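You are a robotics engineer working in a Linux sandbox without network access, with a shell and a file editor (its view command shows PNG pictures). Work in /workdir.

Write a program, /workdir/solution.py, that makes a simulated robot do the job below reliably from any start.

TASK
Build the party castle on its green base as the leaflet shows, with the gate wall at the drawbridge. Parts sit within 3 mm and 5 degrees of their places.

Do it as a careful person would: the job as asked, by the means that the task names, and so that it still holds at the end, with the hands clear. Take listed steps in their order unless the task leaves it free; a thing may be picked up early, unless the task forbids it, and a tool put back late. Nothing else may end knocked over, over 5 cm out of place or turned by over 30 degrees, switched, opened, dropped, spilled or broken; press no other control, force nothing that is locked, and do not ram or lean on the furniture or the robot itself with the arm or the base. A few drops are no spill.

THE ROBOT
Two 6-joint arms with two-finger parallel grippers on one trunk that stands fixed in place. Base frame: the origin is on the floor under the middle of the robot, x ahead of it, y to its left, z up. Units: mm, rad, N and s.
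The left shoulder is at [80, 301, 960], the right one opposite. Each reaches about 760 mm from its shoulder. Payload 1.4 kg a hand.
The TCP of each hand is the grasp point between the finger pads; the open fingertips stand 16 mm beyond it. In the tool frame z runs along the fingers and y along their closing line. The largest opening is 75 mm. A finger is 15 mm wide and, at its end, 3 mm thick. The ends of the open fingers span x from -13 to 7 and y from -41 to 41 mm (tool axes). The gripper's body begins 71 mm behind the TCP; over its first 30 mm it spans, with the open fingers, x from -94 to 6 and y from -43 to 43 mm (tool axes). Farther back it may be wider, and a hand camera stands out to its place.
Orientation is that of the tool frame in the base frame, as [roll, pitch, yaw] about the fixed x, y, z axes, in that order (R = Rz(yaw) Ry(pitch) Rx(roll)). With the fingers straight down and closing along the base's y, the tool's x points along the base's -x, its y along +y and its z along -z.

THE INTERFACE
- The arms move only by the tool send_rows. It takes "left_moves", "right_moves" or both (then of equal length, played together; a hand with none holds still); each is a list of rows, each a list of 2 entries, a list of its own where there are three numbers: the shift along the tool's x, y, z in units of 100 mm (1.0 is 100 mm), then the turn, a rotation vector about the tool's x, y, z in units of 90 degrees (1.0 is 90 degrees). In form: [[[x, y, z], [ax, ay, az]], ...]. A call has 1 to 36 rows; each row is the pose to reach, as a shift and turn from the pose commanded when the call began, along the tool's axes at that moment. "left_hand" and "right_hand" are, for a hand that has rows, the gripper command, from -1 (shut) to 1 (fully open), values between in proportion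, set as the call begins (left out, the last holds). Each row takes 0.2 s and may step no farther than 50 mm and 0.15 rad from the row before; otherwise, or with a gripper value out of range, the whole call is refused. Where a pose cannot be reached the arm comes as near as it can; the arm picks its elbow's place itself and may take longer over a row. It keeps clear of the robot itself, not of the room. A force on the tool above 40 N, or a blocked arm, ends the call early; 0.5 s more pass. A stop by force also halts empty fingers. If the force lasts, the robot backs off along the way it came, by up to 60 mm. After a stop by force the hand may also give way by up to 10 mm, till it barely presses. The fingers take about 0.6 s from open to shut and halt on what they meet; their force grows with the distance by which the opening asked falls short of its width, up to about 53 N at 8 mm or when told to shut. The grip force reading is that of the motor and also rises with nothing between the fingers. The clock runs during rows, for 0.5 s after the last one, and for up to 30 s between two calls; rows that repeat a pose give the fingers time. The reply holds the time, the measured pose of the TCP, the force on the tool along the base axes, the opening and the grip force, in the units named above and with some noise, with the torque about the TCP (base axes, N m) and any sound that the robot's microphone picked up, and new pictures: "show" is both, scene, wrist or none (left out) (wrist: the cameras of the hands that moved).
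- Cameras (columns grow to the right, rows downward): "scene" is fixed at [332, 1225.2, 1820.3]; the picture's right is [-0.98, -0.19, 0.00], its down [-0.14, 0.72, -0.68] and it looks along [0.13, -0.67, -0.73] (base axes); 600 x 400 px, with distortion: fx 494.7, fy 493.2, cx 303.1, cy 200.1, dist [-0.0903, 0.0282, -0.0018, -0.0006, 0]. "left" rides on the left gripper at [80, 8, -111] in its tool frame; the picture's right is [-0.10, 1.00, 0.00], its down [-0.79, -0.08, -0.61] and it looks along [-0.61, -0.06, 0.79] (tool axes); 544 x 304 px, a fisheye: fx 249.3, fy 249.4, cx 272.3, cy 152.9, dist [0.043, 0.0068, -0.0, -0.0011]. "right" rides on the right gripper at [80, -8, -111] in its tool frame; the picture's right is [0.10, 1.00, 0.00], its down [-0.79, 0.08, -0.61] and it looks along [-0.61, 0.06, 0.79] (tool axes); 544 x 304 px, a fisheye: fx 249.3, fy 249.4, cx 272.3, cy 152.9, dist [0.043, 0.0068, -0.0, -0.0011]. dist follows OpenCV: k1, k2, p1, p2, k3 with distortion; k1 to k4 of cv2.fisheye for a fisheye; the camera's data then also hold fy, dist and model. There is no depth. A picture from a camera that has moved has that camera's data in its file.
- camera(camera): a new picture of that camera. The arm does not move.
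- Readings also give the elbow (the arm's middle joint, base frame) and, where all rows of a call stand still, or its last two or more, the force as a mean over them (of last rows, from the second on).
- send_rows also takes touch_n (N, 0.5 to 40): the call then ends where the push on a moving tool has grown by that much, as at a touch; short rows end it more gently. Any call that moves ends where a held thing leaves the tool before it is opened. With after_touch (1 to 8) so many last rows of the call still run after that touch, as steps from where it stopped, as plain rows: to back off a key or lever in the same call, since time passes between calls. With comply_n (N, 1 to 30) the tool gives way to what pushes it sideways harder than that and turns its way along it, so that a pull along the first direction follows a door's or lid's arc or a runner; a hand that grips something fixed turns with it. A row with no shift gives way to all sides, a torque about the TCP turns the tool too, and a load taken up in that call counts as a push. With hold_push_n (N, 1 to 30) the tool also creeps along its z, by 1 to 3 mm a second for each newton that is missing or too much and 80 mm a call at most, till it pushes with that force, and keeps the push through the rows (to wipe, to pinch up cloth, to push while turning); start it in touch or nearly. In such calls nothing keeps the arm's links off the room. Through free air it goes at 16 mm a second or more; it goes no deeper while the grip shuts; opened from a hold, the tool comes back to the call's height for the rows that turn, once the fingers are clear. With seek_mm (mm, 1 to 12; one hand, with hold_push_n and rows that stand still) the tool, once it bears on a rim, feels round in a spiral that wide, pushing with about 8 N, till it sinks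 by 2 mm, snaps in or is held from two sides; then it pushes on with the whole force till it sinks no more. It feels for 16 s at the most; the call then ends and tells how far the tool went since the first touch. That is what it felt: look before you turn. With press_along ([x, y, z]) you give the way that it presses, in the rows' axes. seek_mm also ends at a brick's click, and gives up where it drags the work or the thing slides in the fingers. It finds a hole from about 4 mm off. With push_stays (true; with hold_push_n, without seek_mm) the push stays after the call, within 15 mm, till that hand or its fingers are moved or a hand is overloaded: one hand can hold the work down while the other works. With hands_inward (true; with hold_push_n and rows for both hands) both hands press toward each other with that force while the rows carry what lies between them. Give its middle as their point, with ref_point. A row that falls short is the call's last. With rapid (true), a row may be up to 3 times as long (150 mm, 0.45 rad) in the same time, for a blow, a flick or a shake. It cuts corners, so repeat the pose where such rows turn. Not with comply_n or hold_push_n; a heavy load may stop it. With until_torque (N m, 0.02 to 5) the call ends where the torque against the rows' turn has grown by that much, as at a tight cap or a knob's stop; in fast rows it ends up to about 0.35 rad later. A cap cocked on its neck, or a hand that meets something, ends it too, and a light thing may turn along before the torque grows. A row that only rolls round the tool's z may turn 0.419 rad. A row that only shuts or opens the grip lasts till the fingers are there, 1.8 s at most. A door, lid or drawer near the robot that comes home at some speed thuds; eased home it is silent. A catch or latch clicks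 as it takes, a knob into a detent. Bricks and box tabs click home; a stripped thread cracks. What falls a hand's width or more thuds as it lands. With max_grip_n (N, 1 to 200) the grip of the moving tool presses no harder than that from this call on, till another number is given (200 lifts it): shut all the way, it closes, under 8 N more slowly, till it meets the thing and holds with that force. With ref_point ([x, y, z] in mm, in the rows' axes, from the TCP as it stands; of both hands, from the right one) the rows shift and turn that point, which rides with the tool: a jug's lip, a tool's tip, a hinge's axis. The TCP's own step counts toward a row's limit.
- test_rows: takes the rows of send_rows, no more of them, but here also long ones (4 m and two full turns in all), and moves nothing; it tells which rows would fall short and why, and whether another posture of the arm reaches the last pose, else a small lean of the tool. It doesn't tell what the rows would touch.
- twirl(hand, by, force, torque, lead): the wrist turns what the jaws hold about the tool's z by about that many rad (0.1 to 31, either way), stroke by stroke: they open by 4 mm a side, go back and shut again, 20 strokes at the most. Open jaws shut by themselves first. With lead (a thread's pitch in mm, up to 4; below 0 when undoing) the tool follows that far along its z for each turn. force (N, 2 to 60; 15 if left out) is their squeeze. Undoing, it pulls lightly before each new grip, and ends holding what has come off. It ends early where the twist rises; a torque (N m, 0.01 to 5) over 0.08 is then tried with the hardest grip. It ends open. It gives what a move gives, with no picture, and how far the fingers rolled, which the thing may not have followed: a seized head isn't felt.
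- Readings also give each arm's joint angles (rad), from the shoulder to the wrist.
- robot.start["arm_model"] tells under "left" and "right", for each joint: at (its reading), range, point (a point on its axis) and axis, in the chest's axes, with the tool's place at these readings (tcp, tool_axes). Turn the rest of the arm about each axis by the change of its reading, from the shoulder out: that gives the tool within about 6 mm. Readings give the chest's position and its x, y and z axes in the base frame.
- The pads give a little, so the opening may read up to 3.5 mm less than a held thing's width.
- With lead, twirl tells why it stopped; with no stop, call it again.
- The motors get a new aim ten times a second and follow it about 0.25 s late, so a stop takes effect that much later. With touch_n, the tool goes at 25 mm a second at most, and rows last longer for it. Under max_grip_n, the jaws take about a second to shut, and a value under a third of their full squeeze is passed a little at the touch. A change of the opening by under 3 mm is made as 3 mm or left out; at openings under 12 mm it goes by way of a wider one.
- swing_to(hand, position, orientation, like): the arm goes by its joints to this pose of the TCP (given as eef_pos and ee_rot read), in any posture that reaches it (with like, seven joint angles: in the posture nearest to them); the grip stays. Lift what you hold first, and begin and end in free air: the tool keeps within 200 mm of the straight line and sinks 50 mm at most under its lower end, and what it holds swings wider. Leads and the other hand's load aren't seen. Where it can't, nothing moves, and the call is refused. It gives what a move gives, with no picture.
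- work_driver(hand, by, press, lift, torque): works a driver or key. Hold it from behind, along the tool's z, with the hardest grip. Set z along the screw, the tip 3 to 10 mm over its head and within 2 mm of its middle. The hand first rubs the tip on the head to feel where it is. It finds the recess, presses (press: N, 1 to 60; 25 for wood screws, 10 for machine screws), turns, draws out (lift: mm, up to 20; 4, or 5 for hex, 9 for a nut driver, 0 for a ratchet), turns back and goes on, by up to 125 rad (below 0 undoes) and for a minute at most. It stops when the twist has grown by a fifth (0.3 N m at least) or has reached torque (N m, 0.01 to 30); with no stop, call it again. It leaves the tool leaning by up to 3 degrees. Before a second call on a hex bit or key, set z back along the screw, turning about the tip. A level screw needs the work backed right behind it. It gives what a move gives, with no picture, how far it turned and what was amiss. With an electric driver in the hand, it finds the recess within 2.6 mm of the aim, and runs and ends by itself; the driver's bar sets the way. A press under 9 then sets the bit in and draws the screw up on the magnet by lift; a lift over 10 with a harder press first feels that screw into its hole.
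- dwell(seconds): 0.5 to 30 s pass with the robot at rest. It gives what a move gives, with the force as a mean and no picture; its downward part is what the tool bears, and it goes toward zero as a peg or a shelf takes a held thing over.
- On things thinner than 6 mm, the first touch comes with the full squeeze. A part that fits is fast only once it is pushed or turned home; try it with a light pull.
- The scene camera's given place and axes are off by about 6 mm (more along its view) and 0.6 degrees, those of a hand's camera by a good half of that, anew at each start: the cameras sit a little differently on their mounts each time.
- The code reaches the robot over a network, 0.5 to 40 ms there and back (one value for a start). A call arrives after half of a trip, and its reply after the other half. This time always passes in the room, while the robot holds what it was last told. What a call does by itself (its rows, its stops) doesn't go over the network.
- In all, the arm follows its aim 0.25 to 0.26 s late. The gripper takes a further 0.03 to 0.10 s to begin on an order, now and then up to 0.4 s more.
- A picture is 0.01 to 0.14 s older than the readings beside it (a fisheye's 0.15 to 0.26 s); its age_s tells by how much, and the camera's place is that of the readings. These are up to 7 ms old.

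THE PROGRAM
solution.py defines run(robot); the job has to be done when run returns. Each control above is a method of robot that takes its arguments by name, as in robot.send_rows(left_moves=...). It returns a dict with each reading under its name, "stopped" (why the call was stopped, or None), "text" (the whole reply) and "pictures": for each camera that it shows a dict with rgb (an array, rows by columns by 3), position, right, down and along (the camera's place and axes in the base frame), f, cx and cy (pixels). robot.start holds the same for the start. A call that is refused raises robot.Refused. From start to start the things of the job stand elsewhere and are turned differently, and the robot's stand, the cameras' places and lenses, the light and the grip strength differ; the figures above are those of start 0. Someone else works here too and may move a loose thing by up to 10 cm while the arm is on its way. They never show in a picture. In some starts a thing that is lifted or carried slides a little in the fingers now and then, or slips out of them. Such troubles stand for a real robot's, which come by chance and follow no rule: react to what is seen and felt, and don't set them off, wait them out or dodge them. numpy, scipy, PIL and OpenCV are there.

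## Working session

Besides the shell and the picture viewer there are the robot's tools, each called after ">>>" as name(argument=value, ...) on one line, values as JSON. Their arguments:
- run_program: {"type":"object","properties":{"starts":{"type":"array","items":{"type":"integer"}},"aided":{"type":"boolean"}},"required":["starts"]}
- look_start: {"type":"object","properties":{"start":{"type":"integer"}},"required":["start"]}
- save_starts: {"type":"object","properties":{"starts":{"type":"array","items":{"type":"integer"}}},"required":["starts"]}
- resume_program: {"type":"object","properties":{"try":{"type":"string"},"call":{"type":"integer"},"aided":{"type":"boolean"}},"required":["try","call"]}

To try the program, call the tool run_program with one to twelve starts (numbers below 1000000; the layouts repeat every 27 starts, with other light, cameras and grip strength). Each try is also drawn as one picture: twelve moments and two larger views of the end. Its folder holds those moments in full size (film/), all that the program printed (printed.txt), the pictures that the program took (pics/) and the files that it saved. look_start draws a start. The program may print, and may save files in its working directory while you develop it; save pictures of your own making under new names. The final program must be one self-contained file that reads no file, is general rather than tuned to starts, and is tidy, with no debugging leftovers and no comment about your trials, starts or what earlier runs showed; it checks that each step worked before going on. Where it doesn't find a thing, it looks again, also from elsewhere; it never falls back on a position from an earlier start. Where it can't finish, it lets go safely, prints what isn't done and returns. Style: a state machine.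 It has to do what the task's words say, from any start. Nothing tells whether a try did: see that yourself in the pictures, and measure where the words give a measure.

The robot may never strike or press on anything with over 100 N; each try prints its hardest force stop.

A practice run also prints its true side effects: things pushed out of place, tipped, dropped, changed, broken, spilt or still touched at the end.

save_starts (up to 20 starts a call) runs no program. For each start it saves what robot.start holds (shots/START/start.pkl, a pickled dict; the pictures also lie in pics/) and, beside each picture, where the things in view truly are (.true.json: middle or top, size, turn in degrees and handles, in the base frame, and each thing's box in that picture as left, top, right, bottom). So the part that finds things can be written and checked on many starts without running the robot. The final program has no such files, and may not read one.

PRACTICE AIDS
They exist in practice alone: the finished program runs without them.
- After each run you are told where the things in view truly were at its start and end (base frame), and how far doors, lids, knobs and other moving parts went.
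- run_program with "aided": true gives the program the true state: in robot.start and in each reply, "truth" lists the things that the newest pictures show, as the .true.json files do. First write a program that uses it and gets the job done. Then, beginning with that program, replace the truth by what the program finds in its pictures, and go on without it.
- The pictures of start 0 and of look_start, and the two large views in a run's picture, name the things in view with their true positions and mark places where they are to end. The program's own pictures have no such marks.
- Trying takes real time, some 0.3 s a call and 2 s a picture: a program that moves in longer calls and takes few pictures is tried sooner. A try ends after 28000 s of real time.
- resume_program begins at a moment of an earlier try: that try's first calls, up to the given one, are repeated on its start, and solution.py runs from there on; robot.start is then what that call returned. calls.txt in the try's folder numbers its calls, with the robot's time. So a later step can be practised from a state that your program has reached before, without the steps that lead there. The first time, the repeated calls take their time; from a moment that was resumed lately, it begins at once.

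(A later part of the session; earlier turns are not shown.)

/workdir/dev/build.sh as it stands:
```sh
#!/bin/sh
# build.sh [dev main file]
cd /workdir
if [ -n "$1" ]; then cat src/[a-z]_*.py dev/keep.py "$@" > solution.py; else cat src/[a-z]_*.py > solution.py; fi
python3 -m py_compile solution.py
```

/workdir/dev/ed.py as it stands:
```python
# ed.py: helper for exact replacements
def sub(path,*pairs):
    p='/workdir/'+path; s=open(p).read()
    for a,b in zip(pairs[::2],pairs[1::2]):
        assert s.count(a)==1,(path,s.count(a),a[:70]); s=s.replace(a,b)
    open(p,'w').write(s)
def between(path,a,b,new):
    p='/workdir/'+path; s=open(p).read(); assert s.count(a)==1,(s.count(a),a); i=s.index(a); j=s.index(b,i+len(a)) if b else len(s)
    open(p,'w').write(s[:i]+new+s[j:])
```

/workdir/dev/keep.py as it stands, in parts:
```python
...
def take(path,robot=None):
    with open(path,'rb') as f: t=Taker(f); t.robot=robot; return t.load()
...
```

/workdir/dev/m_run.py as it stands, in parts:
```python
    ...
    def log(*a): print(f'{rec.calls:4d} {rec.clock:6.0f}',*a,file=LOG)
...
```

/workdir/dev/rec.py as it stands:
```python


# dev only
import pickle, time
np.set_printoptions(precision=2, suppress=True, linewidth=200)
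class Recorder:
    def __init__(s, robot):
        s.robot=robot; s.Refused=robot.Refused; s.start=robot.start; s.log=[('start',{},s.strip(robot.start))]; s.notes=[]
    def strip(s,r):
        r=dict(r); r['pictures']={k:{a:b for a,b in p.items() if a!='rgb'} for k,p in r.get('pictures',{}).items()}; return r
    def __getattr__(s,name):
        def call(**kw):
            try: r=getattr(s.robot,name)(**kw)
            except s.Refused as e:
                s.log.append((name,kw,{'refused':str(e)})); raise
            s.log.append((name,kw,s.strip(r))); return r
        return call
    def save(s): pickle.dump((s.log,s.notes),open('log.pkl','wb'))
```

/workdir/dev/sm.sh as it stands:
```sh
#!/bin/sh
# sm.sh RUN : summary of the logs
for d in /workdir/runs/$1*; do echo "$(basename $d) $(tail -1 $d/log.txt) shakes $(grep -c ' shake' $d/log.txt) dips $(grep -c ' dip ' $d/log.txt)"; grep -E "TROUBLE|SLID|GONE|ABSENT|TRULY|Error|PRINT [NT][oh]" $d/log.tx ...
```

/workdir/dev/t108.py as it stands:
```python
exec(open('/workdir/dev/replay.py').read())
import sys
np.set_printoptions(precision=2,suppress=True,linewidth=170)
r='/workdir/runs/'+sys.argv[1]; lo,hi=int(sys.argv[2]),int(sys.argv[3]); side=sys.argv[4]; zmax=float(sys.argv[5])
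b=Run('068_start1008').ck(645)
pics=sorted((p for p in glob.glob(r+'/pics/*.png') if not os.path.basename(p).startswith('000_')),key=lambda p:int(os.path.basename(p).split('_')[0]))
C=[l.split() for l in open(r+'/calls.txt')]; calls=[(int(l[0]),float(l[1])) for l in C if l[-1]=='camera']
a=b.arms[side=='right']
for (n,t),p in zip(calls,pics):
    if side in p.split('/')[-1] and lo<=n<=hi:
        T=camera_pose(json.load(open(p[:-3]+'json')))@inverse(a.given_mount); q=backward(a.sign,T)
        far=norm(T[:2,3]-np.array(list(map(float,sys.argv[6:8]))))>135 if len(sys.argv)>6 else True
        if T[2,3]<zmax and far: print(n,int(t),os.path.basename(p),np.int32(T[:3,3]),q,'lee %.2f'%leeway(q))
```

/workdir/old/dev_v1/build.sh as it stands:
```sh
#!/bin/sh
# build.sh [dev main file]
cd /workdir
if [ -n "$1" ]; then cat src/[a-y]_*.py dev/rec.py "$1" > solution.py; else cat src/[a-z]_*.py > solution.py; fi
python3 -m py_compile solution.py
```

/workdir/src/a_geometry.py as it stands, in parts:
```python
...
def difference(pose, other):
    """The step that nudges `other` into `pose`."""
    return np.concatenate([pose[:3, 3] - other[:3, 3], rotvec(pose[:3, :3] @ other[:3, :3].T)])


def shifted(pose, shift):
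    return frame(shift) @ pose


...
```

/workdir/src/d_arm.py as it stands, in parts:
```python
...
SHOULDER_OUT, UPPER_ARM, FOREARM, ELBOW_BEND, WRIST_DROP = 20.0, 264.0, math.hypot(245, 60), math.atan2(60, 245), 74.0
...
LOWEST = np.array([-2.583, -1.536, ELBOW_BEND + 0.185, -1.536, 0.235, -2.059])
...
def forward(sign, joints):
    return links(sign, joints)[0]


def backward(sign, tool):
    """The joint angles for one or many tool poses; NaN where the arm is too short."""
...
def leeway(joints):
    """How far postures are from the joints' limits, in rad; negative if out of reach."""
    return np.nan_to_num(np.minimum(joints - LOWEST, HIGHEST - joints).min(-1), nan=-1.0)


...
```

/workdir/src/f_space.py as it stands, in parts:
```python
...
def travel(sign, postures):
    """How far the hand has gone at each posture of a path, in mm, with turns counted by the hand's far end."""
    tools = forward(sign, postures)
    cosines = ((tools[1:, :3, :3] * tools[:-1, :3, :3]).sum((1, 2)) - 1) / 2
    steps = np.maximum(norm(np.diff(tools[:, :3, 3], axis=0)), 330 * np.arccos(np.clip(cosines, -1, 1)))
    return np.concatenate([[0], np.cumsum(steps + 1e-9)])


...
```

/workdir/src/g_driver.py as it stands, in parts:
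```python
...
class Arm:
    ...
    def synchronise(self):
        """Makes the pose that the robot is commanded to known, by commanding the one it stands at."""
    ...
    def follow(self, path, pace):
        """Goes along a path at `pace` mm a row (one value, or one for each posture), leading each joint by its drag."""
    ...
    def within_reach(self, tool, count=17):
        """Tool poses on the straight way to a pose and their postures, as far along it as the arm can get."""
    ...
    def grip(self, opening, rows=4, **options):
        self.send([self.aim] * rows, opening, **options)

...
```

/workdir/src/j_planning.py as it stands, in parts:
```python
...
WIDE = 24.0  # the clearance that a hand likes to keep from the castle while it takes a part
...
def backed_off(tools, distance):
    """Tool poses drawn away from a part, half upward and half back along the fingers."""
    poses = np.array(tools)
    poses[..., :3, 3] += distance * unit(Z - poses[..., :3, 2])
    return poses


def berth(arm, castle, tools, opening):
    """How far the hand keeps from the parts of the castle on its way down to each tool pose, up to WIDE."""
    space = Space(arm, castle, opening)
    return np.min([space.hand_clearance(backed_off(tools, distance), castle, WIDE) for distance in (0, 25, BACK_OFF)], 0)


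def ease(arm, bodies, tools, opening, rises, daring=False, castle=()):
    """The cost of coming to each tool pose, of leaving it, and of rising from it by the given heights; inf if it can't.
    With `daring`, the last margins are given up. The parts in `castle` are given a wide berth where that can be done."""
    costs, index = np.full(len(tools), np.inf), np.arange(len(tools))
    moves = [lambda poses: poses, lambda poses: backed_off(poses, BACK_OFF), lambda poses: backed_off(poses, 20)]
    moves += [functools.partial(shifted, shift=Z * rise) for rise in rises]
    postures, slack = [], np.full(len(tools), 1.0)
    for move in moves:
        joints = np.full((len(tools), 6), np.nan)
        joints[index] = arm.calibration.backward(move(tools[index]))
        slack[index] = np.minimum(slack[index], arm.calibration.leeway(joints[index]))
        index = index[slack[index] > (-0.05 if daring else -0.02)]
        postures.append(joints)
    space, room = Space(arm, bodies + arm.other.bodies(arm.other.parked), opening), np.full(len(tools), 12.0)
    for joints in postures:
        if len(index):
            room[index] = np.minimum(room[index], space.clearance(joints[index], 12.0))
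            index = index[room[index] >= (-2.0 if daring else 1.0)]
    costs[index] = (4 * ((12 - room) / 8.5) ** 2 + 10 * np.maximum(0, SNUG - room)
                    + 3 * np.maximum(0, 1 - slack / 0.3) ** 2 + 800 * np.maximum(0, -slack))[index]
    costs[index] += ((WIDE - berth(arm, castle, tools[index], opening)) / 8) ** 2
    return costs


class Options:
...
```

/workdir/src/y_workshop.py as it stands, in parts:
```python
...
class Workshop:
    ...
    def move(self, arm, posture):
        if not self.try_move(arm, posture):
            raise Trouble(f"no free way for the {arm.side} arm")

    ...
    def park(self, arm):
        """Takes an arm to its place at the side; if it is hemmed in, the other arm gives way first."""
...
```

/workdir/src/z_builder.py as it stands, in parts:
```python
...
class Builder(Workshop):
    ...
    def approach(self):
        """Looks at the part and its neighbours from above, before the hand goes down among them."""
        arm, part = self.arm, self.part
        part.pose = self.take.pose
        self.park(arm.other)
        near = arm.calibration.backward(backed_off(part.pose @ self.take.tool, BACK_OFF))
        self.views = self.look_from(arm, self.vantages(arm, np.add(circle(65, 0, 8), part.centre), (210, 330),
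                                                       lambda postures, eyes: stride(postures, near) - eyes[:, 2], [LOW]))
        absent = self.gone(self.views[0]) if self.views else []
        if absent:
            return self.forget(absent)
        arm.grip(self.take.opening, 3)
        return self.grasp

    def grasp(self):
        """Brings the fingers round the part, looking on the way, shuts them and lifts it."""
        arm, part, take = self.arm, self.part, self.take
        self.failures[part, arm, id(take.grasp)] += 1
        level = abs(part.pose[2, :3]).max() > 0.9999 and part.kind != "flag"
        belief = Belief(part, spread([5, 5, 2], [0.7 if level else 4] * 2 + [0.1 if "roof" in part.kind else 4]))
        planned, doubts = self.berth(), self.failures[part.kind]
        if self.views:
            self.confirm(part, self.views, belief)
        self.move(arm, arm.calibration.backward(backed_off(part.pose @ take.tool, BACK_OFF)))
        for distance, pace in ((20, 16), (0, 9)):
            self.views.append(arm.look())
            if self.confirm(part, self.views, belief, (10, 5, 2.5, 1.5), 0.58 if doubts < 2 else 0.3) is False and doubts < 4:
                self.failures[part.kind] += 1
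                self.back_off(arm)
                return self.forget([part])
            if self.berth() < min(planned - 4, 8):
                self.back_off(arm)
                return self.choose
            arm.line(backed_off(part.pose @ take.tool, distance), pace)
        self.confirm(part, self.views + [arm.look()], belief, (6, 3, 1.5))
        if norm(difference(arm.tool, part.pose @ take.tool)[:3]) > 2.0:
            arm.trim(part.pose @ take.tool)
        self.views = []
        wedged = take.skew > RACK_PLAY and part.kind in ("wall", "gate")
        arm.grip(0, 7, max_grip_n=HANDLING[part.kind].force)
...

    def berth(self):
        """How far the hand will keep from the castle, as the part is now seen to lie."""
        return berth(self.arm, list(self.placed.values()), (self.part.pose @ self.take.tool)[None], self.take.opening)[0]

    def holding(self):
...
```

```bash
cd /workdir && cp old/solution_067.py solution.py; cut -c6-800 runs/070_start1000/log.txt
```

```text
  1633 offsets [-4.  5. -1. 96. -4. -5.]
  1637     high read [-0.206, 0.879, 0.737, 1.073, 0.93, -1.279] aim-read [  0  17 -10   5  -9  -8] F [-11.4  -3.   -3.9] [616 348 950]
  1639     top read [-0.213, 1.155, 0.593, 1.167, 0.929, -1.281] aim-read [ -1  41 -66  28  -8  -3] F [-9.9 -3.5 -0.7] [608 349 846]
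  1640     dwell read [-0.213, 1.156, 0.587, 1.17, 0.928, -1.283] aim-read [ -1  39 -60  26  -8  -2] F [-10.7  -4.4  -0.7] [609 349 847]
  1641     dwell read [-0.213, 1.157, 0.585, 1.171, 0.928, -1.283] aim-read [  0  39 -58  25  -8  -1] F [-10.3  -2.8  -1.3] [609 350 847]
  1642     dwell read [-0.213, 1.158, 0.583, 1.172, 0.928, -1.283] aim-read [  0  38 -56  24  -8  -1] F [-11.4  -2.9  -1.2] [609 349 847]
  1644     line read [-0.185, 1.189, 0.69, 1.024, 0.929, -1.252] aim-read [  0  18 -35  20   0   4] F [-9.8 -2.1 -1.2] [614 335 804]
  1644 clock: 1643.6 | left_eef_pos: [620.8, 338.0, 812.6] | left_ee_rot: [3.087, 0.677, 1.976] | left_contact_force: [-9.8, -2.1, -1.2] | left_torque: [0.03, -0.07, -0.02] | left_grip_width: 29.8 | left_finger_force: 0.1 | left_joint angles: [-0.185, 1.192, 0.0, 0.682, 1.03, 0.929, -1.253] | left_elbow: [320.9, 348.9, 1057.9] | right_eef_pos: [236.6, -383.5, 1028.1] | right_ee_rot: [3.131, 0.075, 2.719] | right_contact_force: [0.1, 0.6, -0.1] | right_torque: [0.0, -0.01, 0.01] | right_grip_width: 74.8 | right_finger_force: 0.1 | right_joint angles: [-0.447, -0.175, 0.0, 1.782, 1.459, 1.559, -0.024] | right_elbow: [37.0, -289.1, 1219.9] | left joints allow a turn about the tool's z of: [0.698, -0.1
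  1645     dwell read [-0.185, 1.194, 0.676, 1.034, 0.929, -1.254] aim-read [  0  13 -21  10   0   6] F [-9.  -2.8 -0.3] [615 335 805]
  1646     dwell read [-0.185, 1.194, 0.674, 1.035, 0.929, -1.254] aim-read [  0  12 -19   9   0   6] F [-9.  -1.9 -0.7] [615 335 805]
  1647     dwell read [-0.185, 1.192, 0.679, 1.032, 0.929, -1.254] aim-read [  0  14 -24  12   0   5] F [-9.4 -1.6 -1. ] [615 335 805]
  1648     dwell read [-0.185, 1.193, 0.676, 1.033, 0.929, -1.254] aim-read [  0  13 -21  11   0   5] F [-8.7 -1.7 -1.6] [615 335 805]
  1649     dwell read [-0.185, 1.194, 0.674, 1.034, 0.929, -1.254] aim-read [  0  12 -19  10   0   5] F [-8.2 -1.7 -0.9] [615 335 805]
  1650     dwell read [-0.186, 1.193, 0.676, 1.033, 0.927, -1.254] aim-read [  0  13 -21  11   1   5] F [-8.7 -3.1 -0.3] [615 336 805]
  1651     dwell read [-0.186, 1.194, 0.674, 1.034, 0.927, -1.254] aim-read [  0  12 -19  10   1   5] F [-8.8 -2.7 -0.5] [615 336 805]
  1652     dwell read [-0.186, 1.194, 0.674, 1.034, 0.927, -1.254] aim-read [  0  12 -19  10   1   5] F [-8.8 -2.4 -0.5] [615 336 805]
  1659     high read [-0.097, 0.682, 1.108, 1.062, 2.176, 1.513] aim-read [  1 -14  -7   4  10   9] F [5.2 0.6 1. ] [547 405 932]
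  1661     top read [-0.104, 0.972, 0.891, 1.181, 2.178, 1.516] aim-read [ 0 19 -8  2  8  6] F [-10.9  -0.8  -0.6] [553 408 855]
  1662     dwell read [-0.104, 0.973, 0.889, 1.184, 2.178, 1.518] aim-read [ 0 18 -6  0  8  5] F [-11.4   0.3  -1.4] [553 408 855]
  1663     dwell read [-0.104, 0.974, 0.888, 1.185, 2.178, 1.517] aim-read [ 0 18 -5  0  8  5] F [-11.   -0.6  -0.5] [553 409 855]
  1664     dwell read [-0.104, 0.974, 0.888, 1.185, 2.178, 1.517] aim-read [ 0 18 -5  0  8  5] F [-10.5  -0.2  -1.8] [553 409 855]
  1665     line read [-0.123, 1.222, 0.516, 1.228, 2.194, 1.492] aim-read [ -2  46 -29 184   7  -6] F [-10.    0.4  -1.1] [598 425 829]
  1665 clock: 1665.4 | left_eef_pos: [605.6, 429.5, 836.9] | left_ee_rot: [-2.981, 0.627, -1.417] | left_contact_force: [-10.0, 0.4, -1.1] | left_torque: [0.08, -1.12, 0.07] | left_grip_width: 29.8 | left_finger_force: 0.0 | left_joint angles: [-0.124, 1.222, 0.0, 0.518, 1.225, 2.194, 1.492] | left_elbow: [326.1, 333.0, 1049.9] | right_eef_pos: [236.6, -383.5, 1028.1] | right_ee_rot: [3.131, 0.075, 2.719] | right_contact_force: [0.7, 0.4, 0.4] | right_torque: [0.01, 0.03, 0.04] | right_grip_width: 74.8 | right_finger_force: 0.0 | right_joint angles: [-0.447, -0.175, 0.0, 1.782, 1.459, 1.559, -0.024] | right_elbow: [37.0, -289.1, 1219.9] | left joints allow a turn about the tool's z of: [0.0, -0.524
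  1666     dwell read [-0.124, 1.236, 0.529, 1.231, 2.194, 1.493] aim-read [ -1  33 -42 180   7  -7] F [-16.4  -0.1  -2.7] [592 425 818]
  1667     dwell read [-0.124, 1.235, 0.529, 1.229, 2.193, 1.491] aim-read [ -1  34 -43 182   8  -5] F [-17.8   0.   -2.3] [593 425 818]
  1668     dwell read [-0.124, 1.235, 0.53, 1.229, 2.193, 1.491] aim-read [ -1  34 -43 183   8  -5] F [-17.5  -0.5  -3.4] [593 425 818]
  1669     dwell read [-0.124, 1.235, 0.53, 1.228, 2.193, 1.491] aim-read [ -1  34 -44 183   8  -5] F [-17.    0.1  -2.5] [593 425 818]
  1670     dwell read [-0.124, 1.233, 0.533, 1.227, 2.193, 1.491] aim-read [ -1  35 -47 185   8  -5] F [-17.7   0.1  -4. ] [593 425 818]
  1672     dwell read [-0.124, 1.233, 0.534, 1.226, 2.193, 1.491] aim-read [ -1  35 -47 185   8  -5] F [-17.8  -0.3  -3.2] [593 425 818]
  1672     dwell read [-0.124, 1.233, 0.535, 1.226, 2.193, 1.491] aim-read [ -1  35 -48 186   8  -5] F [-17.8  -0.3  -3.6] [593 425 818]
  1674     dwell read [-0.124, 1.232, 0.538, 1.224, 2.193, 1.491] aim-read [ -1  37 -51 188   8  -5] F [-16.9  -0.6  -3. ] [592 425 818]
  1674 END placed 16 troubles 0 cpu 0
```

```bash
cd /workdir && python3 - <<'EOF'
import cv2,numpy as np
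T=[cv2.resize(cv2.imread(f'runs/070_start1000/sc_{k}.png')[30:330,60:460],None,fx=1.8,fy=1.8,interpolation=cv2.INTER_CUBIC) for k in (0,7)]
cv2.imwrite('viz/a.png',np.hstack(T))
EOF
```

```text
(no output)
```

View /workdir/viz/a.png

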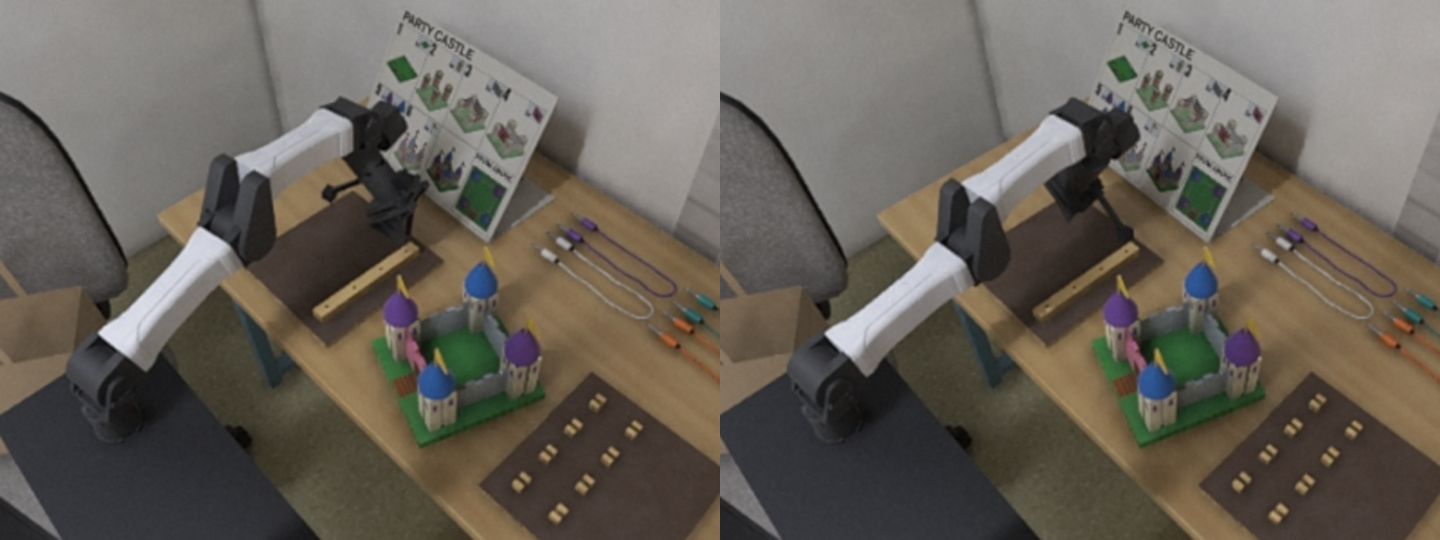

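```bash
cd /workdir && cat > dev/x_over.py <<'EOF'


def experiment(b):
    a=b.arms[0]; b.park(a); b.park(a.other); a.grip(29,2)
    real=a.robot
    cases=[([1.03,0.74,1.31,1.75,1.51],[-.02,.18,-.17]),([0.95,0.91,1.19,1.76,1.52],[-.01,.18,-.18]),([1.2,0.54,1.19,0.93,-1.28],[.0,.15,-.14]),
           ([1.26,0.52,1.17,0.9,-1.5],[-.025,.19,-.18]),([1.3,0.68,0.31,1.77,0.42],[.15,-.22,.09]),([1.07,0.72,0.82,1.23,-0.64],[.09,-.05,-.04])]
    for q,d in cases:
        q=np.array([-0.7,*q])+a.calibration.offsets*[1,1,1,0,1,1]; goal=a.calibration.forward(q+[0,*d,0,0]); high=q-np.array([0,.3,-.15,.05,0,0])
        for k in (9,0.12,0.06,0.03):
            out=[]
            for rep in range(3):
                try:
                    b.move(a,high); b.move(a,q); path=a.within_reach(goal,9)[1]
                    rate=abs(np.diff(path[:,2])).sum()/travel(a.sign,path)[-1]+1e-9; c0=real.clock
                    a.follow(path,np.clip(k*(path[:,2]-ELBOW_BEND)**2/rate,1.5,16)); out.append(np.int32(np.round(difference(a.tool,goal)[:3])).tolist())
                except Trouble as e: out.append(str(e)[:40]); a.synchronise()
            log('case',np.round(q[1:4],2),'k',k,'t %.1f'%(real.clock-c0),*out)
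EOF
dev/build.sh dev/m_run.py dev/x_over.py && echo ok
```

```text
ok
```

>>> resume_program(try="068_start1000", call=1011, aided=true)

```text
start 1000: the program ran to its end; ended at 2198 s after 228 calls; force stops 7, the hardest at 40 N; side effects: none; picture: runs/071_start1000/film.png
truly, at the start (base frame, mm): castle base middle [514.0, 89.0, 739.0], turned -110.0 degrees; castle tower middle [444.0, 639.0, 785.0], turned 105.0 degrees; castle wall middle [567.0, -152.0, 770.0], turned -89.0 degrees; tower roof middle [460.0, 527.0, 766.0], turned 61.0 degrees; castle flag middle [437.0, 313.0, 769.0], turned -90.0 degrees; castle tower middle [535.0, 415.0, 794.0], turned -94.0 degrees; castle wall middle [443.0, -155.0, 770.0], turned -89.0 degrees; tower roof middle [400.0, -289.0, 766.0], turned -7.0 degrees; castle flag middle [499.0, 313.0, 769.0], turned -90.0 degrees; castle tower middle [608.0, 603.0, 785.0], turned 53.0 degrees; castle wall middle [629.0, -151.0, 770.0], turned -89.0 degrees; tower roof middle [369.0, -176.0, 757.0], turned -2.0 degrees; castle flag middle [561.0, 313.0, 769.0], turned -90.0 degrees; castle tower middle [707.0, 479.0, 785.0], turned 78.0 degrees; gate wall middle [505.0, -154.0, 778.0], turned -89.0 degrees; tower roof middle [370.0, 339.0, 762.0], turned 121.0 degrees
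truly, at the end (base frame, mm): castle base middle [514.0, 89.0, 739.0], turned -110.0 degrees; castle tower middle [478.0, 177.0, 795.0], turned -20.0 degrees; castle wall middle [584.0, 63.0, 779.0], turned -110.0 degrees; tower roof middle [608.0, 129.0, 867.0], turned -17.0 degrees; castle flag middle [554.0, -18.0, 904.0], turned -110.0 degrees; castle tower middle [609.0, 129.0, 795.0], turned -110.0 degrees; castle wall middle [543.0, 153.0, 779.0], turned -21.0 degrees; tower roof middle [560.0, -2.0, 867.0], turned -79.0 degrees; castle flag middle [422.0, 31.0, 904.0], turned -111.0 degrees; castle tower middle [560.0, -3.0, 795.0], turned -20.0 degrees; castle wall middle [494.0, 21.0, 779.0], turned 160.0 degrees; tower roof middle [477.0, 178.0, 867.0], turned -8.0 degrees; castle flag middle [472.0, 162.0, 904.0], turned -110.0 degrees; castle tower middle [428.0, 46.0, 795.0], turned 70.0 degrees; gate wall middle [453.0, 111.0, 787.0], turned -111.0 degrees; tower roof middle [428.0, 47.0, 867.0], turned 12.0 degrees
16 placed
```

```bash
cd /workdir && cp old/solution_067.py solution.py; cut -c12-200 runs/071_start1000/log.txt
```

```text
 case [1.03 0.74 1.31] k 9 t 1.8 [-5, -2, -14] [-4, -3, -13] [-2, 0, -7]
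 case [1.03 0.74 1.31] k 0.12 t 2.1 [-2, -1, -6] [-3, -1, -9] [-1, 0, -4]
 case [1.03 0.74 1.31] k 0.06 t 3.2 [-3, -4, -12] [-2, 0, -8] [-4, -2, -11]
 case [1.03 0.74 1.31] k 0.03 t 5.1 [-2, -1, -9] [-3, -1, -9] [-1, 0, -7]
 case [0.95 0.91 1.19] k 9 t 1.8 [-4, -3, -12] [-4, -2, -12] [-2, -2, -7]
 case [0.95 0.91 1.19] k 0.12 t 1.7 [-3, -2, -10] [-5, -2, -9] [-4, -1, -6]
 case [0.95 0.91 1.19] k 0.06 t 2.5 [-3, -1, -10] [-2, -1, -9] [-4, -2, -11]
 case [0.95 0.91 1.19] k 0.03 t 3.1 [-2, -1, -7] [-5, -1, -12] [-1, -1, -5]
 case [1.2  0.54 1.19] k 9 t 1.8 [-1, 0, -17] [-2, 0, -12] [-3, -2, -15]
 case [1.2  0.54 1.19] k 0.12 t 5.0 [0, 0, -7] [-2, 1, -5] [-4, -2, -10]
 case [1.2  0.54 1.19] k 0.06 t 4.5 [0, 2, -1] [-4, -1, -13] [-3, -3, -12]
 case [1.2  0.54 1.19] k 0.03 t 6.4 [-4, -1, -12] [-5, -1, -15] [-1, 1, -3]
 case [1.26 0.52 1.17] k 9 t 1.8 [-5, -3, -22] [-5, -3, -17] [-1, 1, -11]
 case [1.26 0.52 1.17] k 0.12 t 3.9 [-2, -2, -14] [-3, -1, -9] [-3, 0, -7]
 case [1.26 0.52 1.17] k 0.06 t 5.2 [-3, 1, -10] [-3, 0, -6] [-5, -2, -16]
 case [1.26 0.52 1.17] k 0.03 t 6.7 [-3, 0, -10] [-3, -1, -6] [-3, 0, -10]
 case [1.3  0.68 0.31] k 9 t 1.7 [8, 7, 19] [6, 6, 22] [3, 2, 12]
 case [1.3  0.68 0.31] k 0.12 t 5.1 stopped in row 19 (left hand): the force stopped in row 19 (left hand): the force stopped in row 18 (left hand): the force
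 case [1.3  0.68 0.31] k 0.06 t 6.3 [-2, 0, 4] stopped in row 20 (left hand): the force stopped in row 25 (left hand): the force
 case [1.3  0.68 0.31] k 0.03 t 6.0 [-12, -11, -29] stopped in row 27 (left hand): the force stopped in row 24 (left hand): the force
 case [1.07 0.72 0.82] k 9 t 1.8 [0, 2, 2] [-1, 0, 3] [2, 0, -4]
 case [1.07 0.72 0.82] k 0.12 t 1.7 [2, 2, 8] [0, 2, 5] [3, 3, 3]
 case [1.07 0.72 0.82] k 0.06 t 2.0 [1, 2, 9] [0, 0, -4] [0, 1, 5]
 case [1.07 0.72 0.82] k 0.03 t 1.7 [1, 1, 6] [0, 1, 6] [1, 3, 5]
 END placed 16 troubles 0 cpu 3
```

```bash
cd /workdir && echo "parts=99 troubles=8 views=1" > dev/options.txt && python3 - <<'EOF'
import pickle,numpy as np,collections
rows=pickle.load(open('/tmp/t109.pkl','rb'))
E=np.array([min(r[6][2],r[7][2]) for r in rows]); D=np.array([r[4] for r in rows]); J4=np.array([r[6][3] for r in rows])
for lo,hi in((0,.5),(.5,.6),(.6,.7),(.7,.8),(.8,1),(1,1.3),(1.3,2)):
    m=(E>=lo)&(E<hi); print(lo,hi,m.sum(),np.round(np.percentile(D[m],[5,50,95]),1),(D[m]<16).sum(),dict(collections.Counter(r[2] for r,k in zip(rows,m) if k)))
EOF
python3 dev/t108.py 067_start1009 400 900 right 900 | awk '{print $1,$2,$4,$5,$6,$7,$8,$9,$10,$11,$12,$13,$14,$15}' | awk 'NR%3==1' | head -40
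```

```text
0 0.5 8 [ 5.2 11.3 21.4] 7 {'wall': 5, 'tower': 2, 'flag': 1}
0.5 0.6 9 [12.3 20.4 23.8] 3 {'wall': 8, 'tower': 1}
0.6 0.7 33 [14.  22.5 28.1] 3 {'wall': 19, 'tower': 12, 'flag': 2}
0.7 0.8 79 [20.4 23.4 28.2] 2 {'gate': 2, 'tower': 21, 'wall': 42, 'purple': 1, 'flag': 13}
0.8 1 189 [20.  23.2 26.3] 4 {'tower': 71, 'wall': 44, 'flag': 37, 'purple': 21, 'gate': 3, 'blue': 13}
1 1.3 201 [19.6 22.4 24.6] 1 {'tower': 71, 'wall': 37, 'purple': 21, 'flag': 52, 'blue': 14, 'gate': 6}
1.3 2 467 [19.2 20.9 23.2] 0 {'tower': 144, 'gate': 47, 'purple': 40, 'flag': 136, 'blue': 39, 'wall': 61}
408 696 [ 569 -296 861] [ 0.01 0.91 0.96 0.96 1.56 -0.01] lee
424 727 [ 576 -297 794] [ 0. 0.81 1.48 0.33 1.55 -0.01] lee
459 787 [ 572 -297 813] [ 0.01 0.76 1.49 0.37 1.57 -0.01] lee
490 828 [447 122 804] [0.83 1.03 1.02 0.57 1.63 0.16] lee 0.60 
553 922 [ 451 -214 813] [ 0.1 0.59 1.74 0.74 1.05 -1.46] lee
581 960 [525 3 803] [ 0.56 0.94 1.2 0.46 1.5 -0.08] lee 0.78
595 979 [ 480 -453 769] [-0.54 0.82 1.62 0.57 0.8 -1.39] lee 0.57
613 1007 [495 155 887] [ 0.78 0.93 1.02 0.35 1.45 -0.1 ] lee
631 1028 [ 316 -263 810] [0.13 0.12 2.42 0.34 1.58 0.08] lee 0.38
660 1070 [472 -37 886] [0.51 0.82 1.03 1.21 1.66 1.68] lee 0.32 
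669 1079 [471 -37 862] [0.51 0.86 1.05 1.18 1.67 1.68] lee 0.36 
697 1124 [326 -82 894] [0.25 0.36 2.07 0.63 0.81 1.12] lee 0.57 
707 1132 [326 -82 894] [0.25 0.36 2.07 0.63 0.81 1.12] lee 0.57 
730 1168 [ 508 -107 898] [0.15 0.96 0.93 1.18 0.96 0.84] lee 0.36
739 1177 [ 509 -107 899] [0.15 0.96 0.93 1.18 0.96 0.84] lee 0.36
```

```bash
cd /workdir && python3 dev/t108.py 067_start1009 405 550 right 2000 | cut -c1-90 | awk 'NR<4 || NR%2==0' | head -40; grep -n "back wall" -A14 runs/068_start1009/log.txt | grep -v confirm | head -8 | cut -c1-170
```

```text
408 696 453_right.png [ 569 -296  861] [ 0.01  0.91  0.96  0.96  1.56 -0.01] lee 0.54
410 702 455_right.png [ 498 -268  925] [-0.    0.46  1.48  0.8   1.36 -0.03] lee 0.74
413 709 458_right.png [ 571 -311  914] [-0.26  0.83  1.1   1.08  1.07  1.67] lee 0.39
415 711 460_right.png [ 647 -273  940] [-0.17  0.94  0.9   0.84  1.03  1.62] lee 0.44
420 723 465_right.png [ 562 -298  845] [-0.01  0.67  1.5   0.44  1.55 -0.01] lee 1.08
424 727 469_right.png [ 576 -297  794] [ 0.    0.81  1.48  0.33  1.55 -0.01] lee 1.05
435 746 481_right.png [453 121 919] [0.82 1.11 0.4  1.12 1.62 0.15] lee -0.02
441 755 487_right.png [448 119 904] [0.82 1.13 0.42 1.13 1.61 0.15] lee -0.01
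452 775 499_right.png [ 572 -295  851] [ 0.    0.78  1.28  0.65  1.56 -0.  ] lee 0.85
457 786 504_right.png [ 561 -295  847] [0.01 0.67 1.5  0.45 1.58 0.  ] lee 1.08
461 789 508_right.png [ 577 -298  796] [ 0.    0.8   1.49  0.32  1.56 -0.01] lee 1.06
476 812 524_right.png [449 119 914] [0.83 0.94 0.77 0.88 1.63 0.15] lee 0.35
482 821 530_right.png [448 120 912] [0.83 0.94 0.76 0.89 1.62 0.15] lee 0.34
490 828 538_right.png [447 122 804] [0.83 1.03 1.02 0.57 1.63 0.16] lee 0.60
519 876 568_right.png [382   4 915] [0.58 0.28 1.95 0.41 1.36 1.66] lee 0.39
524 879 573_right.png [382   4 914] [0.58 0.28 1.95 0.41 1.36 1.66] lee 0.39
530 888 579_right.png [381   4 914] [0.58 0.28 1.95 0.41 1.36 1.66] lee 0.39
537 896 586_right.png [381   4 913] [0.58 0.28 1.95 0.41 1.36 1.66] lee 0.39
544 903 594_right.png [381   4 913] [0.58 0.28 1.95 0.41 1.36 1.67] lee 0.39
166: 322    537   -> back wall [ 564 -210  770] right pinch [14.  0. 49.] tilt 30 in part 30 skew 0 open 32.0 rest None cpu 5
167- 322    537 APPROACH
168- 327    552 GRASP
173- 339    565      trim F [-3.1  0.3 -2.9]
174- 340    568    grip 0 -> 5.4 F [ 7.2  0.6 -0.5]
175- 342    571    grip 0 -> 5.4 F [ 4.7  0.7 -1. ] sag 2.8
176- 342    571 CHOOSE
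177- 342    571 CARRY
```

```bash
cd /workdir && python3 - <<'EOF'
exec(open('dev/ed.py').read())
sub('src/j_planning.py',"""    costs[index] += ((WIDE - berth(arm, castle, tools[index], opening)) / 8) ** 2
""","""    costs[index] += ((WIDE - berth(arm, castle, tools[index], opening)) / 8) ** 2
    elbows = np.min(postures, 0)[index, 2]
    costs[index] += 12 * np.maximum(0, 1 - (elbows - LOWEST[2]) / 0.3) ** 2  # a nearly straight arm is hard to steer
""")
sub('src/y_workshop.py',"""                self.park(arm.other)
                arm.grip(0, 1, max_grip_n=10)
""","""                self.park(arm.other)
                if arm.opening > 3:  # the fingers may still stand round something
                    self.park(arm)
                arm.grip(0, 1, max_grip_n=10)
""")
sub('src/z_builder.py',"""        planned, doubts = self.berth(), self.failures[part.kind]
""","""        planned, doubts = self.margins(), self.failures[part.kind]
""")
sub('src/z_builder.py',"""            if self.berth() < min(planned - 4, 8):
""","""            if (self.margins() < np.minimum(planned - (4, 0.02), (8, -0.01))).any():
""")
sub('src/z_builder.py','''    def berth(self):
        """How far the hand will keep from the castle, as the part is now seen to lie."""
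        return berth(self.arm, list(self.placed.values()), (self.part.pose @ self.take.tool)[None], self.take.opening)[0]
''','''    def margins(self):
        """How far the hand will keep from the castle, and the joints from their limits, as the part is now seen to lie."""
        arm, tool = self.arm, self.part.pose @ self.take.tool
        postures = arm.calibration.backward(np.array([tool, backed_off(tool, 20), shifted(tool, Z * self.take.lift)]))
        return np.array([berth(arm, list(self.placed.values()), tool[None], self.take.opening)[0],
                         arm.calibration.leeway(postures).min()])
''')
EOF
grep -n "self.berth\|\.berth" src/*.py dev/m_run.py; cat dev/t102.py | head -20; timeout 300 python3 dev/t102.py | cut -c1-150 | tail -40
```

```text
import glob,re
runs=0; ev=[]
for f in sorted(glob.glob('/workdir/runs/0[3456]*/log.txt')):
    L=open(f).read().splitlines()
    if not L or 'PREPARE' not in L[0]: continue
    runs+=1; cur=''; job=''
    for i,l in enumerate(L):
        w=l.split()
        if len(w)==3 and w[2].isupper(): cur=w[2]
        if '  -> ' in l: job=re.search(r'-> (.*?) \[',l).group(1).split()[-1]
        if 'TROUBLE' in l and re.search('left the tool|slipped out|not held',l):
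            row=re.search(r'row (\d+)',l); end=L[-1].split()
            ev.append((f.split('/')[3],w[0],job,cur,row and row.group(1),end[4] if 'END' in L[-1] else '?'))
print(runs,len(ev))
for e in ev: print(*e)
149 20
034_start141 435 wall GRASP 5 16
034_start152 451 wall GRASP 5 16
034_start153 809 flag GRASP 5 16
038_start173 201 tower CARRY 6 11
039_start194 536 roof GRASP 6 16
039_start194 576 roof GRASP 6 16
053_start206 173 tower CARRY 6 3
053_start207 304 tower CARRY 5 16
053_start222 200 tower CARRY 5 13
057_start251 203 tower CARRY 35 16
058_start286 242 tower CARRY 5 16
059_start295 320 tower SET_DOWN 6 3
059_start298 583 roof GRASP 6 16
061_start295 738 roof GRASP 5 16
062_start318 665 roof GRASP None 16
064_start326 541 roof CARRY 15 11
064_start327 606 roof GRASP 6 16
064_start336 245 tower SET_DOWN 6 16
065_start338 120 tower CARRY 6 16
065_start347 114 tower CARRY 5 16
```

```bash
cd /workdir && dev/build.sh dev/m_run.py && cat dev/options.txt
```

```text
parts=99 troubles=8 views=1
```

>>> run_program(starts=[1000,1008,1009,349], aided=true)

```text
start 1000: the program ran to its end; ended at 1758 s after 1104 calls; force stops 0; side effects: none; picture: runs/072_start1000/film.png
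truly, at the start (base frame, mm): castle base middle [514.0, 89.0, 739.0], turned -110.0 degrees; castle tower middle [444.0, 639.0, 785.0], turned 105.0 degrees; castle wall middle [567.0, -152.0, 770.0], turned -89.0 degrees; tower roof middle [460.0, 527.0, 766.0], turned 61.0 degrees; castle flag middle [437.0, 313.0, 769.0], turned -90.0 degrees; castle tower middle [535.0, 415.0, 794.0], turned -94.0 degrees; castle wall middle [443.0, -155.0, 770.0], turned -89.0 degrees; tower roof middle [400.0, -289.0, 766.0], turned -7.0 degrees; castle flag middle [499.0, 313.0, 769.0], turned -90.0 degrees; castle tower middle [608.0, 603.0, 785.0], turned 53.0 degrees; castle wall middle [629.0, -151.0, 770.0], turned -89.0 degrees; tower roof middle [369.0, -176.0, 757.0], turned -2.0 degrees; castle flag middle [561.0, 313.0, 769.0], turned -90.0 degrees; castle tower middle [707.0, 479.0, 785.0], turned 78.0 degrees; gate wall middle [505.0, -154.0, 778.0], turned -89.0 degrees; tower roof middle [370.0, 339.0, 762.0], turned 121.0 degrees
truly, at the end (base frame, mm): castle base middle [514.0, 89.0, 739.0], turned -110.0 degrees; castle tower middle [477.0, 177.0, 795.0], turned -20.0 degrees; castle wall middle [585.0, 64.0, 779.0], turned -110.0 degrees; tower roof middle [609.0, 129.0, 867.0], turned -27.0 degrees; castle flag middle [554.0, -19.0, 904.0], turned -110.0 degrees; castle tower middle [608.0, 128.0, 795.0], turned -110.0 degrees; castle wall middle [542.0, 153.0, 779.0], turned -20.0 degrees; tower roof middle [560.0, -3.0, 867.0], turned 29.0 degrees; castle flag middle [422.0, 30.0, 904.0], turned -110.0 degrees; castle tower middle [560.0, -3.0, 795.0], turned -20.0 degrees; castle wall middle [494.0, 22.0, 779.0], turned 160.0 degrees; tower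 roof middle [476.0, 177.0, 867.0], turned -5.0 degrees; castle flag middle [470.0, 162.0, 904.0], turned -111.0 degrees; castle tower middle [429.0, 46.0, 795.0], turned 70.0 degrees; gate wall middle [452.0, 111.0, 787.0], turned -110.0 degrees; tower roof middle [428.0, 46.0, 867.0], turned 8.0 degrees
16 placed

start 1008: the program ran to its end; ended at 1868 s after 1139 calls; force stops 0; side effects: none; picture: runs/072_start1008/film.png
truly, at the start (base frame, mm): castle base middle [501.0, 48.0, 739.0], turned 71.0 degrees; castle tower middle [448.0, 581.0, 785.0], turned -156.0 degrees; castle wall middle [501.0, -193.0, 770.0], turned -89.0 degrees; tower roof middle [664.0, 397.0, 757.0], turned -89.0 degrees; castle flag middle [387.0, 263.0, 769.0], turned -90.0 degrees; castle tower middle [541.0, 358.0, 794.0], turned -14.0 degrees; castle wall middle [377.0, -195.0, 770.0], turned -89.0 degrees; tower roof middle [381.0, -319.0, 766.0], turned 29.0 degrees; castle flag middle [449.0, 263.0, 769.0], turned -90.0 degrees; castle tower middle [655.0, 601.0, 785.0], turned 37.0 degrees; castle wall middle [563.0, -193.0, 770.0], turned -89.0 degrees; tower roof middle [691.0, -371.0, 757.0], turned 15.0 degrees; castle flag middle [511.0, 263.0, 769.0], turned -90.0 degrees; castle tower middle [488.0, 463.0, 794.0], turned -90.0 degrees; gate wall middle [439.0, -194.0, 778.0], turned -89.0 degrees; tower roof middle [387.0, 429.0, 766.0], turned -164.0 degrees
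truly, at the end (base frame, mm): castle base middle [501.0, 48.0, 739.0], turned 71.0 degrees; castle tower middle [452.0, 139.0, 795.0], turned 71.0 degrees; castle wall middle [430.0, 73.0, 779.0], turned -108.0 degrees; tower roof middle [407.0, 6.0, 867.0], turned -157.0 degrees; castle flag middle [546.0, -24.0, 904.0], turned 72.0 degrees; castle tower middle [540.0, -39.0, 795.0], turned -109.0 degrees; castle wall middle [518.0, 116.0, 779.0], turned -19.0 degrees; tower roof middle [540.0, -40.0, 867.0], turned -176.0 degrees; castle flag middle [590.0, 109.0, 904.0], turned 71.0 degrees; castle tower middle [407.0, 6.0, 795.0], turned -20.0 degrees; castle wall middle [473.0, -17.0, 779.0], turned 161.0 degrees; tower roof middle [452.0, 138.0, 867.0], turned -2.0 degrees; castle flag middle [457.0, 154.0, 904.0], turned 72.0 degrees; castle tower middle [585.0, 93.0, 795.0], turned -109.0 degrees; gate wall middle [562.0, 26.0, 787.0], turned -109.0 degrees; tower roof middle [584.0, 93.0, 867.0], turned -168.0 degrees
16 placed

start 1009: the program ran to its end; ended at 1397 s after 876 calls; force stops 0; side effects: none; picture: runs/072_start1009/film.png
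truly, at the start (base frame, mm): castle base middle [490.0, 54.0, 739.0], turned 38.0 degrees; castle tower middle [626.0, 622.0, 785.0], turned 129.0 degrees; castle wall middle [511.0, -205.0, 770.0], turned -90.0 degrees; tower roof middle [374.0, 578.0, 757.0], turned -11.0 degrees; castle flag middle [387.0, 263.0, 769.0], turned -90.0 degrees; castle tower middle [530.0, 369.0, 794.0], turned -17.0 degrees; castle wall middle [387.0, -205.0, 770.0], turned -90.0 degrees; tower roof middle [323.0, -262.0, 763.0], turned -11.0 degrees; castle flag middle [449.0, 263.0, 769.0], turned -90.0 degrees; castle tower middle [575.0, 450.0, 794.0], turned -92.0 degrees; castle wall middle [573.0, -205.0, 770.0], turned -90.0 degrees; tower roof middle [485.0, -439.0, 757.0], turned 103.0 degrees; castle flag middle [511.0, 263.0, 769.0], turned -90.0 degrees; castle tower middle [683.0, 343.0, 785.0], turned -125.0 degrees; gate wall middle [449.0, -205.0, 778.0], turned -90.0 degrees; tower roof middle [385.0, 424.0, 766.0], turned 104.0 degrees
truly, at the end (base frame, mm): castle base middle [490.0, 54.0, 739.0], turned 38.0 degrees; castle tower middle [585.0, 46.0, 795.0], turned 38.0 degrees; castle wall middle [431.0, 17.0, 779.0], turned -52.0 degrees; tower roof middle [585.0, 45.0, 867.0], turned -118.0 degrees; castle flag middle [599.0, 55.0, 904.0], turned 37.0 degrees; castle tower middle [474.0, -40.0, 795.0], turned -142.0 degrees; castle wall middle [543.0, 102.0, 779.0], turned -52.0 degrees; tower roof middle [474.0, -40.0, 867.0], turned 134.0 degrees; castle flag middle [512.0, 167.0, 905.0], turned 38.0 degrees; castle tower middle [500.0, 156.0, 795.0], turned -52.0 degrees; castle wall middle [444.0, 113.0, 779.0], turned -142.0 degrees; tower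 roof middle [499.0, 156.0, 867.0], turned 85.0 degrees; castle flag middle [401.0, 81.0, 904.0], turned 37.0 degrees; castle tower middle [388.0, 71.0, 795.0], turned -53.0 degrees; gate wall middle [530.0, 3.0, 787.0], turned -143.0 degrees; tower roof middle [388.0, 71.0, 867.0], turned 37.0 degrees
16 placed

start 349: the program ran to its end; ended at 1705 s after 1047 calls; force stops 0; side effects: none; picture: runs/072_start349/film.png
truly, at the start (base frame, mm): castle base middle [505.0, 53.0, 739.0], turned -104.0 degrees; castle tower middle [483.0, 582.0, 785.0], turned -138.0 degrees; castle wall middle [548.0, -190.0, 770.0], turned -90.0 degrees; tower roof middle [367.0, 460.0, 762.0], turned -102.0 degrees; castle flag middle [437.0, 263.0, 769.0], turned -90.0 degrees; castle tower middle [535.0, 365.0, 794.0], turned -94.0 degrees; castle wall middle [424.0, -189.0, 770.0], turned -90.0 degrees; tower roof middle [433.0, -320.0, 766.0], turned -70.0 degrees; castle flag middle [499.0, 263.0, 769.0], turned -90.0 degrees; castle tower middle [716.0, 561.0, 752.0], turned 149.0 degrees; castle wall middle [610.0, -191.0, 770.0], turned -90.0 degrees; tower roof middle [596.0, -410.0, 757.0], turned -106.0 degrees; castle flag middle [561.0, 263.0, 769.0], turned -90.0 degrees; castle tower middle [659.0, 361.0, 794.0], turned -6.0 degrees; gate wall middle [486.0, -190.0, 778.0], turned -90.0 degrees; tower roof middle [449.0, 444.0, 766.0], turned -2.0 degrees
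truly, at the end (base frame, mm): castle base middle [505.0, 53.0, 739.0], turned -104.0 degrees; castle tower middle [594.0, 103.0, 795.0], turned 165.0 degrees; castle wall middle [526.0, 120.0, 779.0], turned 166.0 degrees; tower roof middle [425.0, 0.0, 867.0], turned -115.0 degrees; castle flag middle [557.0, -50.0, 904.0], turned -102.0 degrees; castle tower middle [458.0, 137.0, 795.0], turned 166.0 degrees; castle wall middle [492.0, -16.0, 779.0], turned 166.0 degrees; tower roof middle [458.0, 137.0, 867.0], turned 36.0 degrees; castle flag middle [454.0, 121.0, 904.0], turned -103.0 degrees; castle tower middle [425.0, 0.0, 795.0], turned 77.0 degrees; castle wall middle [577.0, 35.0, 779.0], turned -104.0 degrees; tower roof middle [561.0, -33.0, 867.0], turned -36.0 degrees; castle flag middle [421.0, -17.0, 904.0], turned -103.0 degrees; castle tower middle [561.0, -33.0, 795.0], turned -13.0 degrees; gate wall middle [441.0, 68.0, 787.0], turned -104.0 degrees; tower roof middle [594.0, 104.0, 867.0], turned -92.0 degrees
16 placed
```

```bash
cd /workdir && cp old/solution_067.py solution.py; dev/sm.sh 072 170 12 | grep -v "SLID\|TRULY"; grep -c "GRASP" runs/072*/log.txt
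```

```text
072_start1000 1104   1758 END placed 16 troubles 0 cpu 169 shakes 84 dips 21
072_start1008 1139   1868 END placed 16 troubles 7 cpu 189 shakes 59 dips 19
 476 777 TROUBLE stopped in row 5 (left hand): the held thing left the tool; the commanded pose is now the measured one 
 554 913 TROUBLE the fingers stop at 48.2 mm on the purple roof 
 575 945 TROUBLE the fingers stop at 61.4 mm on the blue roof 
 697 1127 TROUBLE the blue roof doesn't sit in the fingers as it should 
 715 1154 TROUBLE the blue roof doesn't sit in the fingers as it should 
 734 1184 TROUBLE the blue roof doesn't sit in the fingers as it should 
 739 1200 TROUBLE left hand out of reach, approached as far as the arm can: row 1 (row 1: the arm can't take that pose from this posture; short by 0.0 mm and 0.052 rad) 
072_start1009  876   1397 END placed 16 troubles 2 cpu 154 shakes 43 dips 17
 533 838 TROUBLE the front left roof doesn't go in 
 732 1140 TROUBLE no free way for the left arm 
072_start349 1047   1705 END placed 16 troubles 0 cpu 161 shakes 69 dips 19
runs/072_start1000/log.txt:18
runs/072_start1008/log.txt:21
runs/072_start1009/log.txt:17
runs/072_start349/log.txt:18
```

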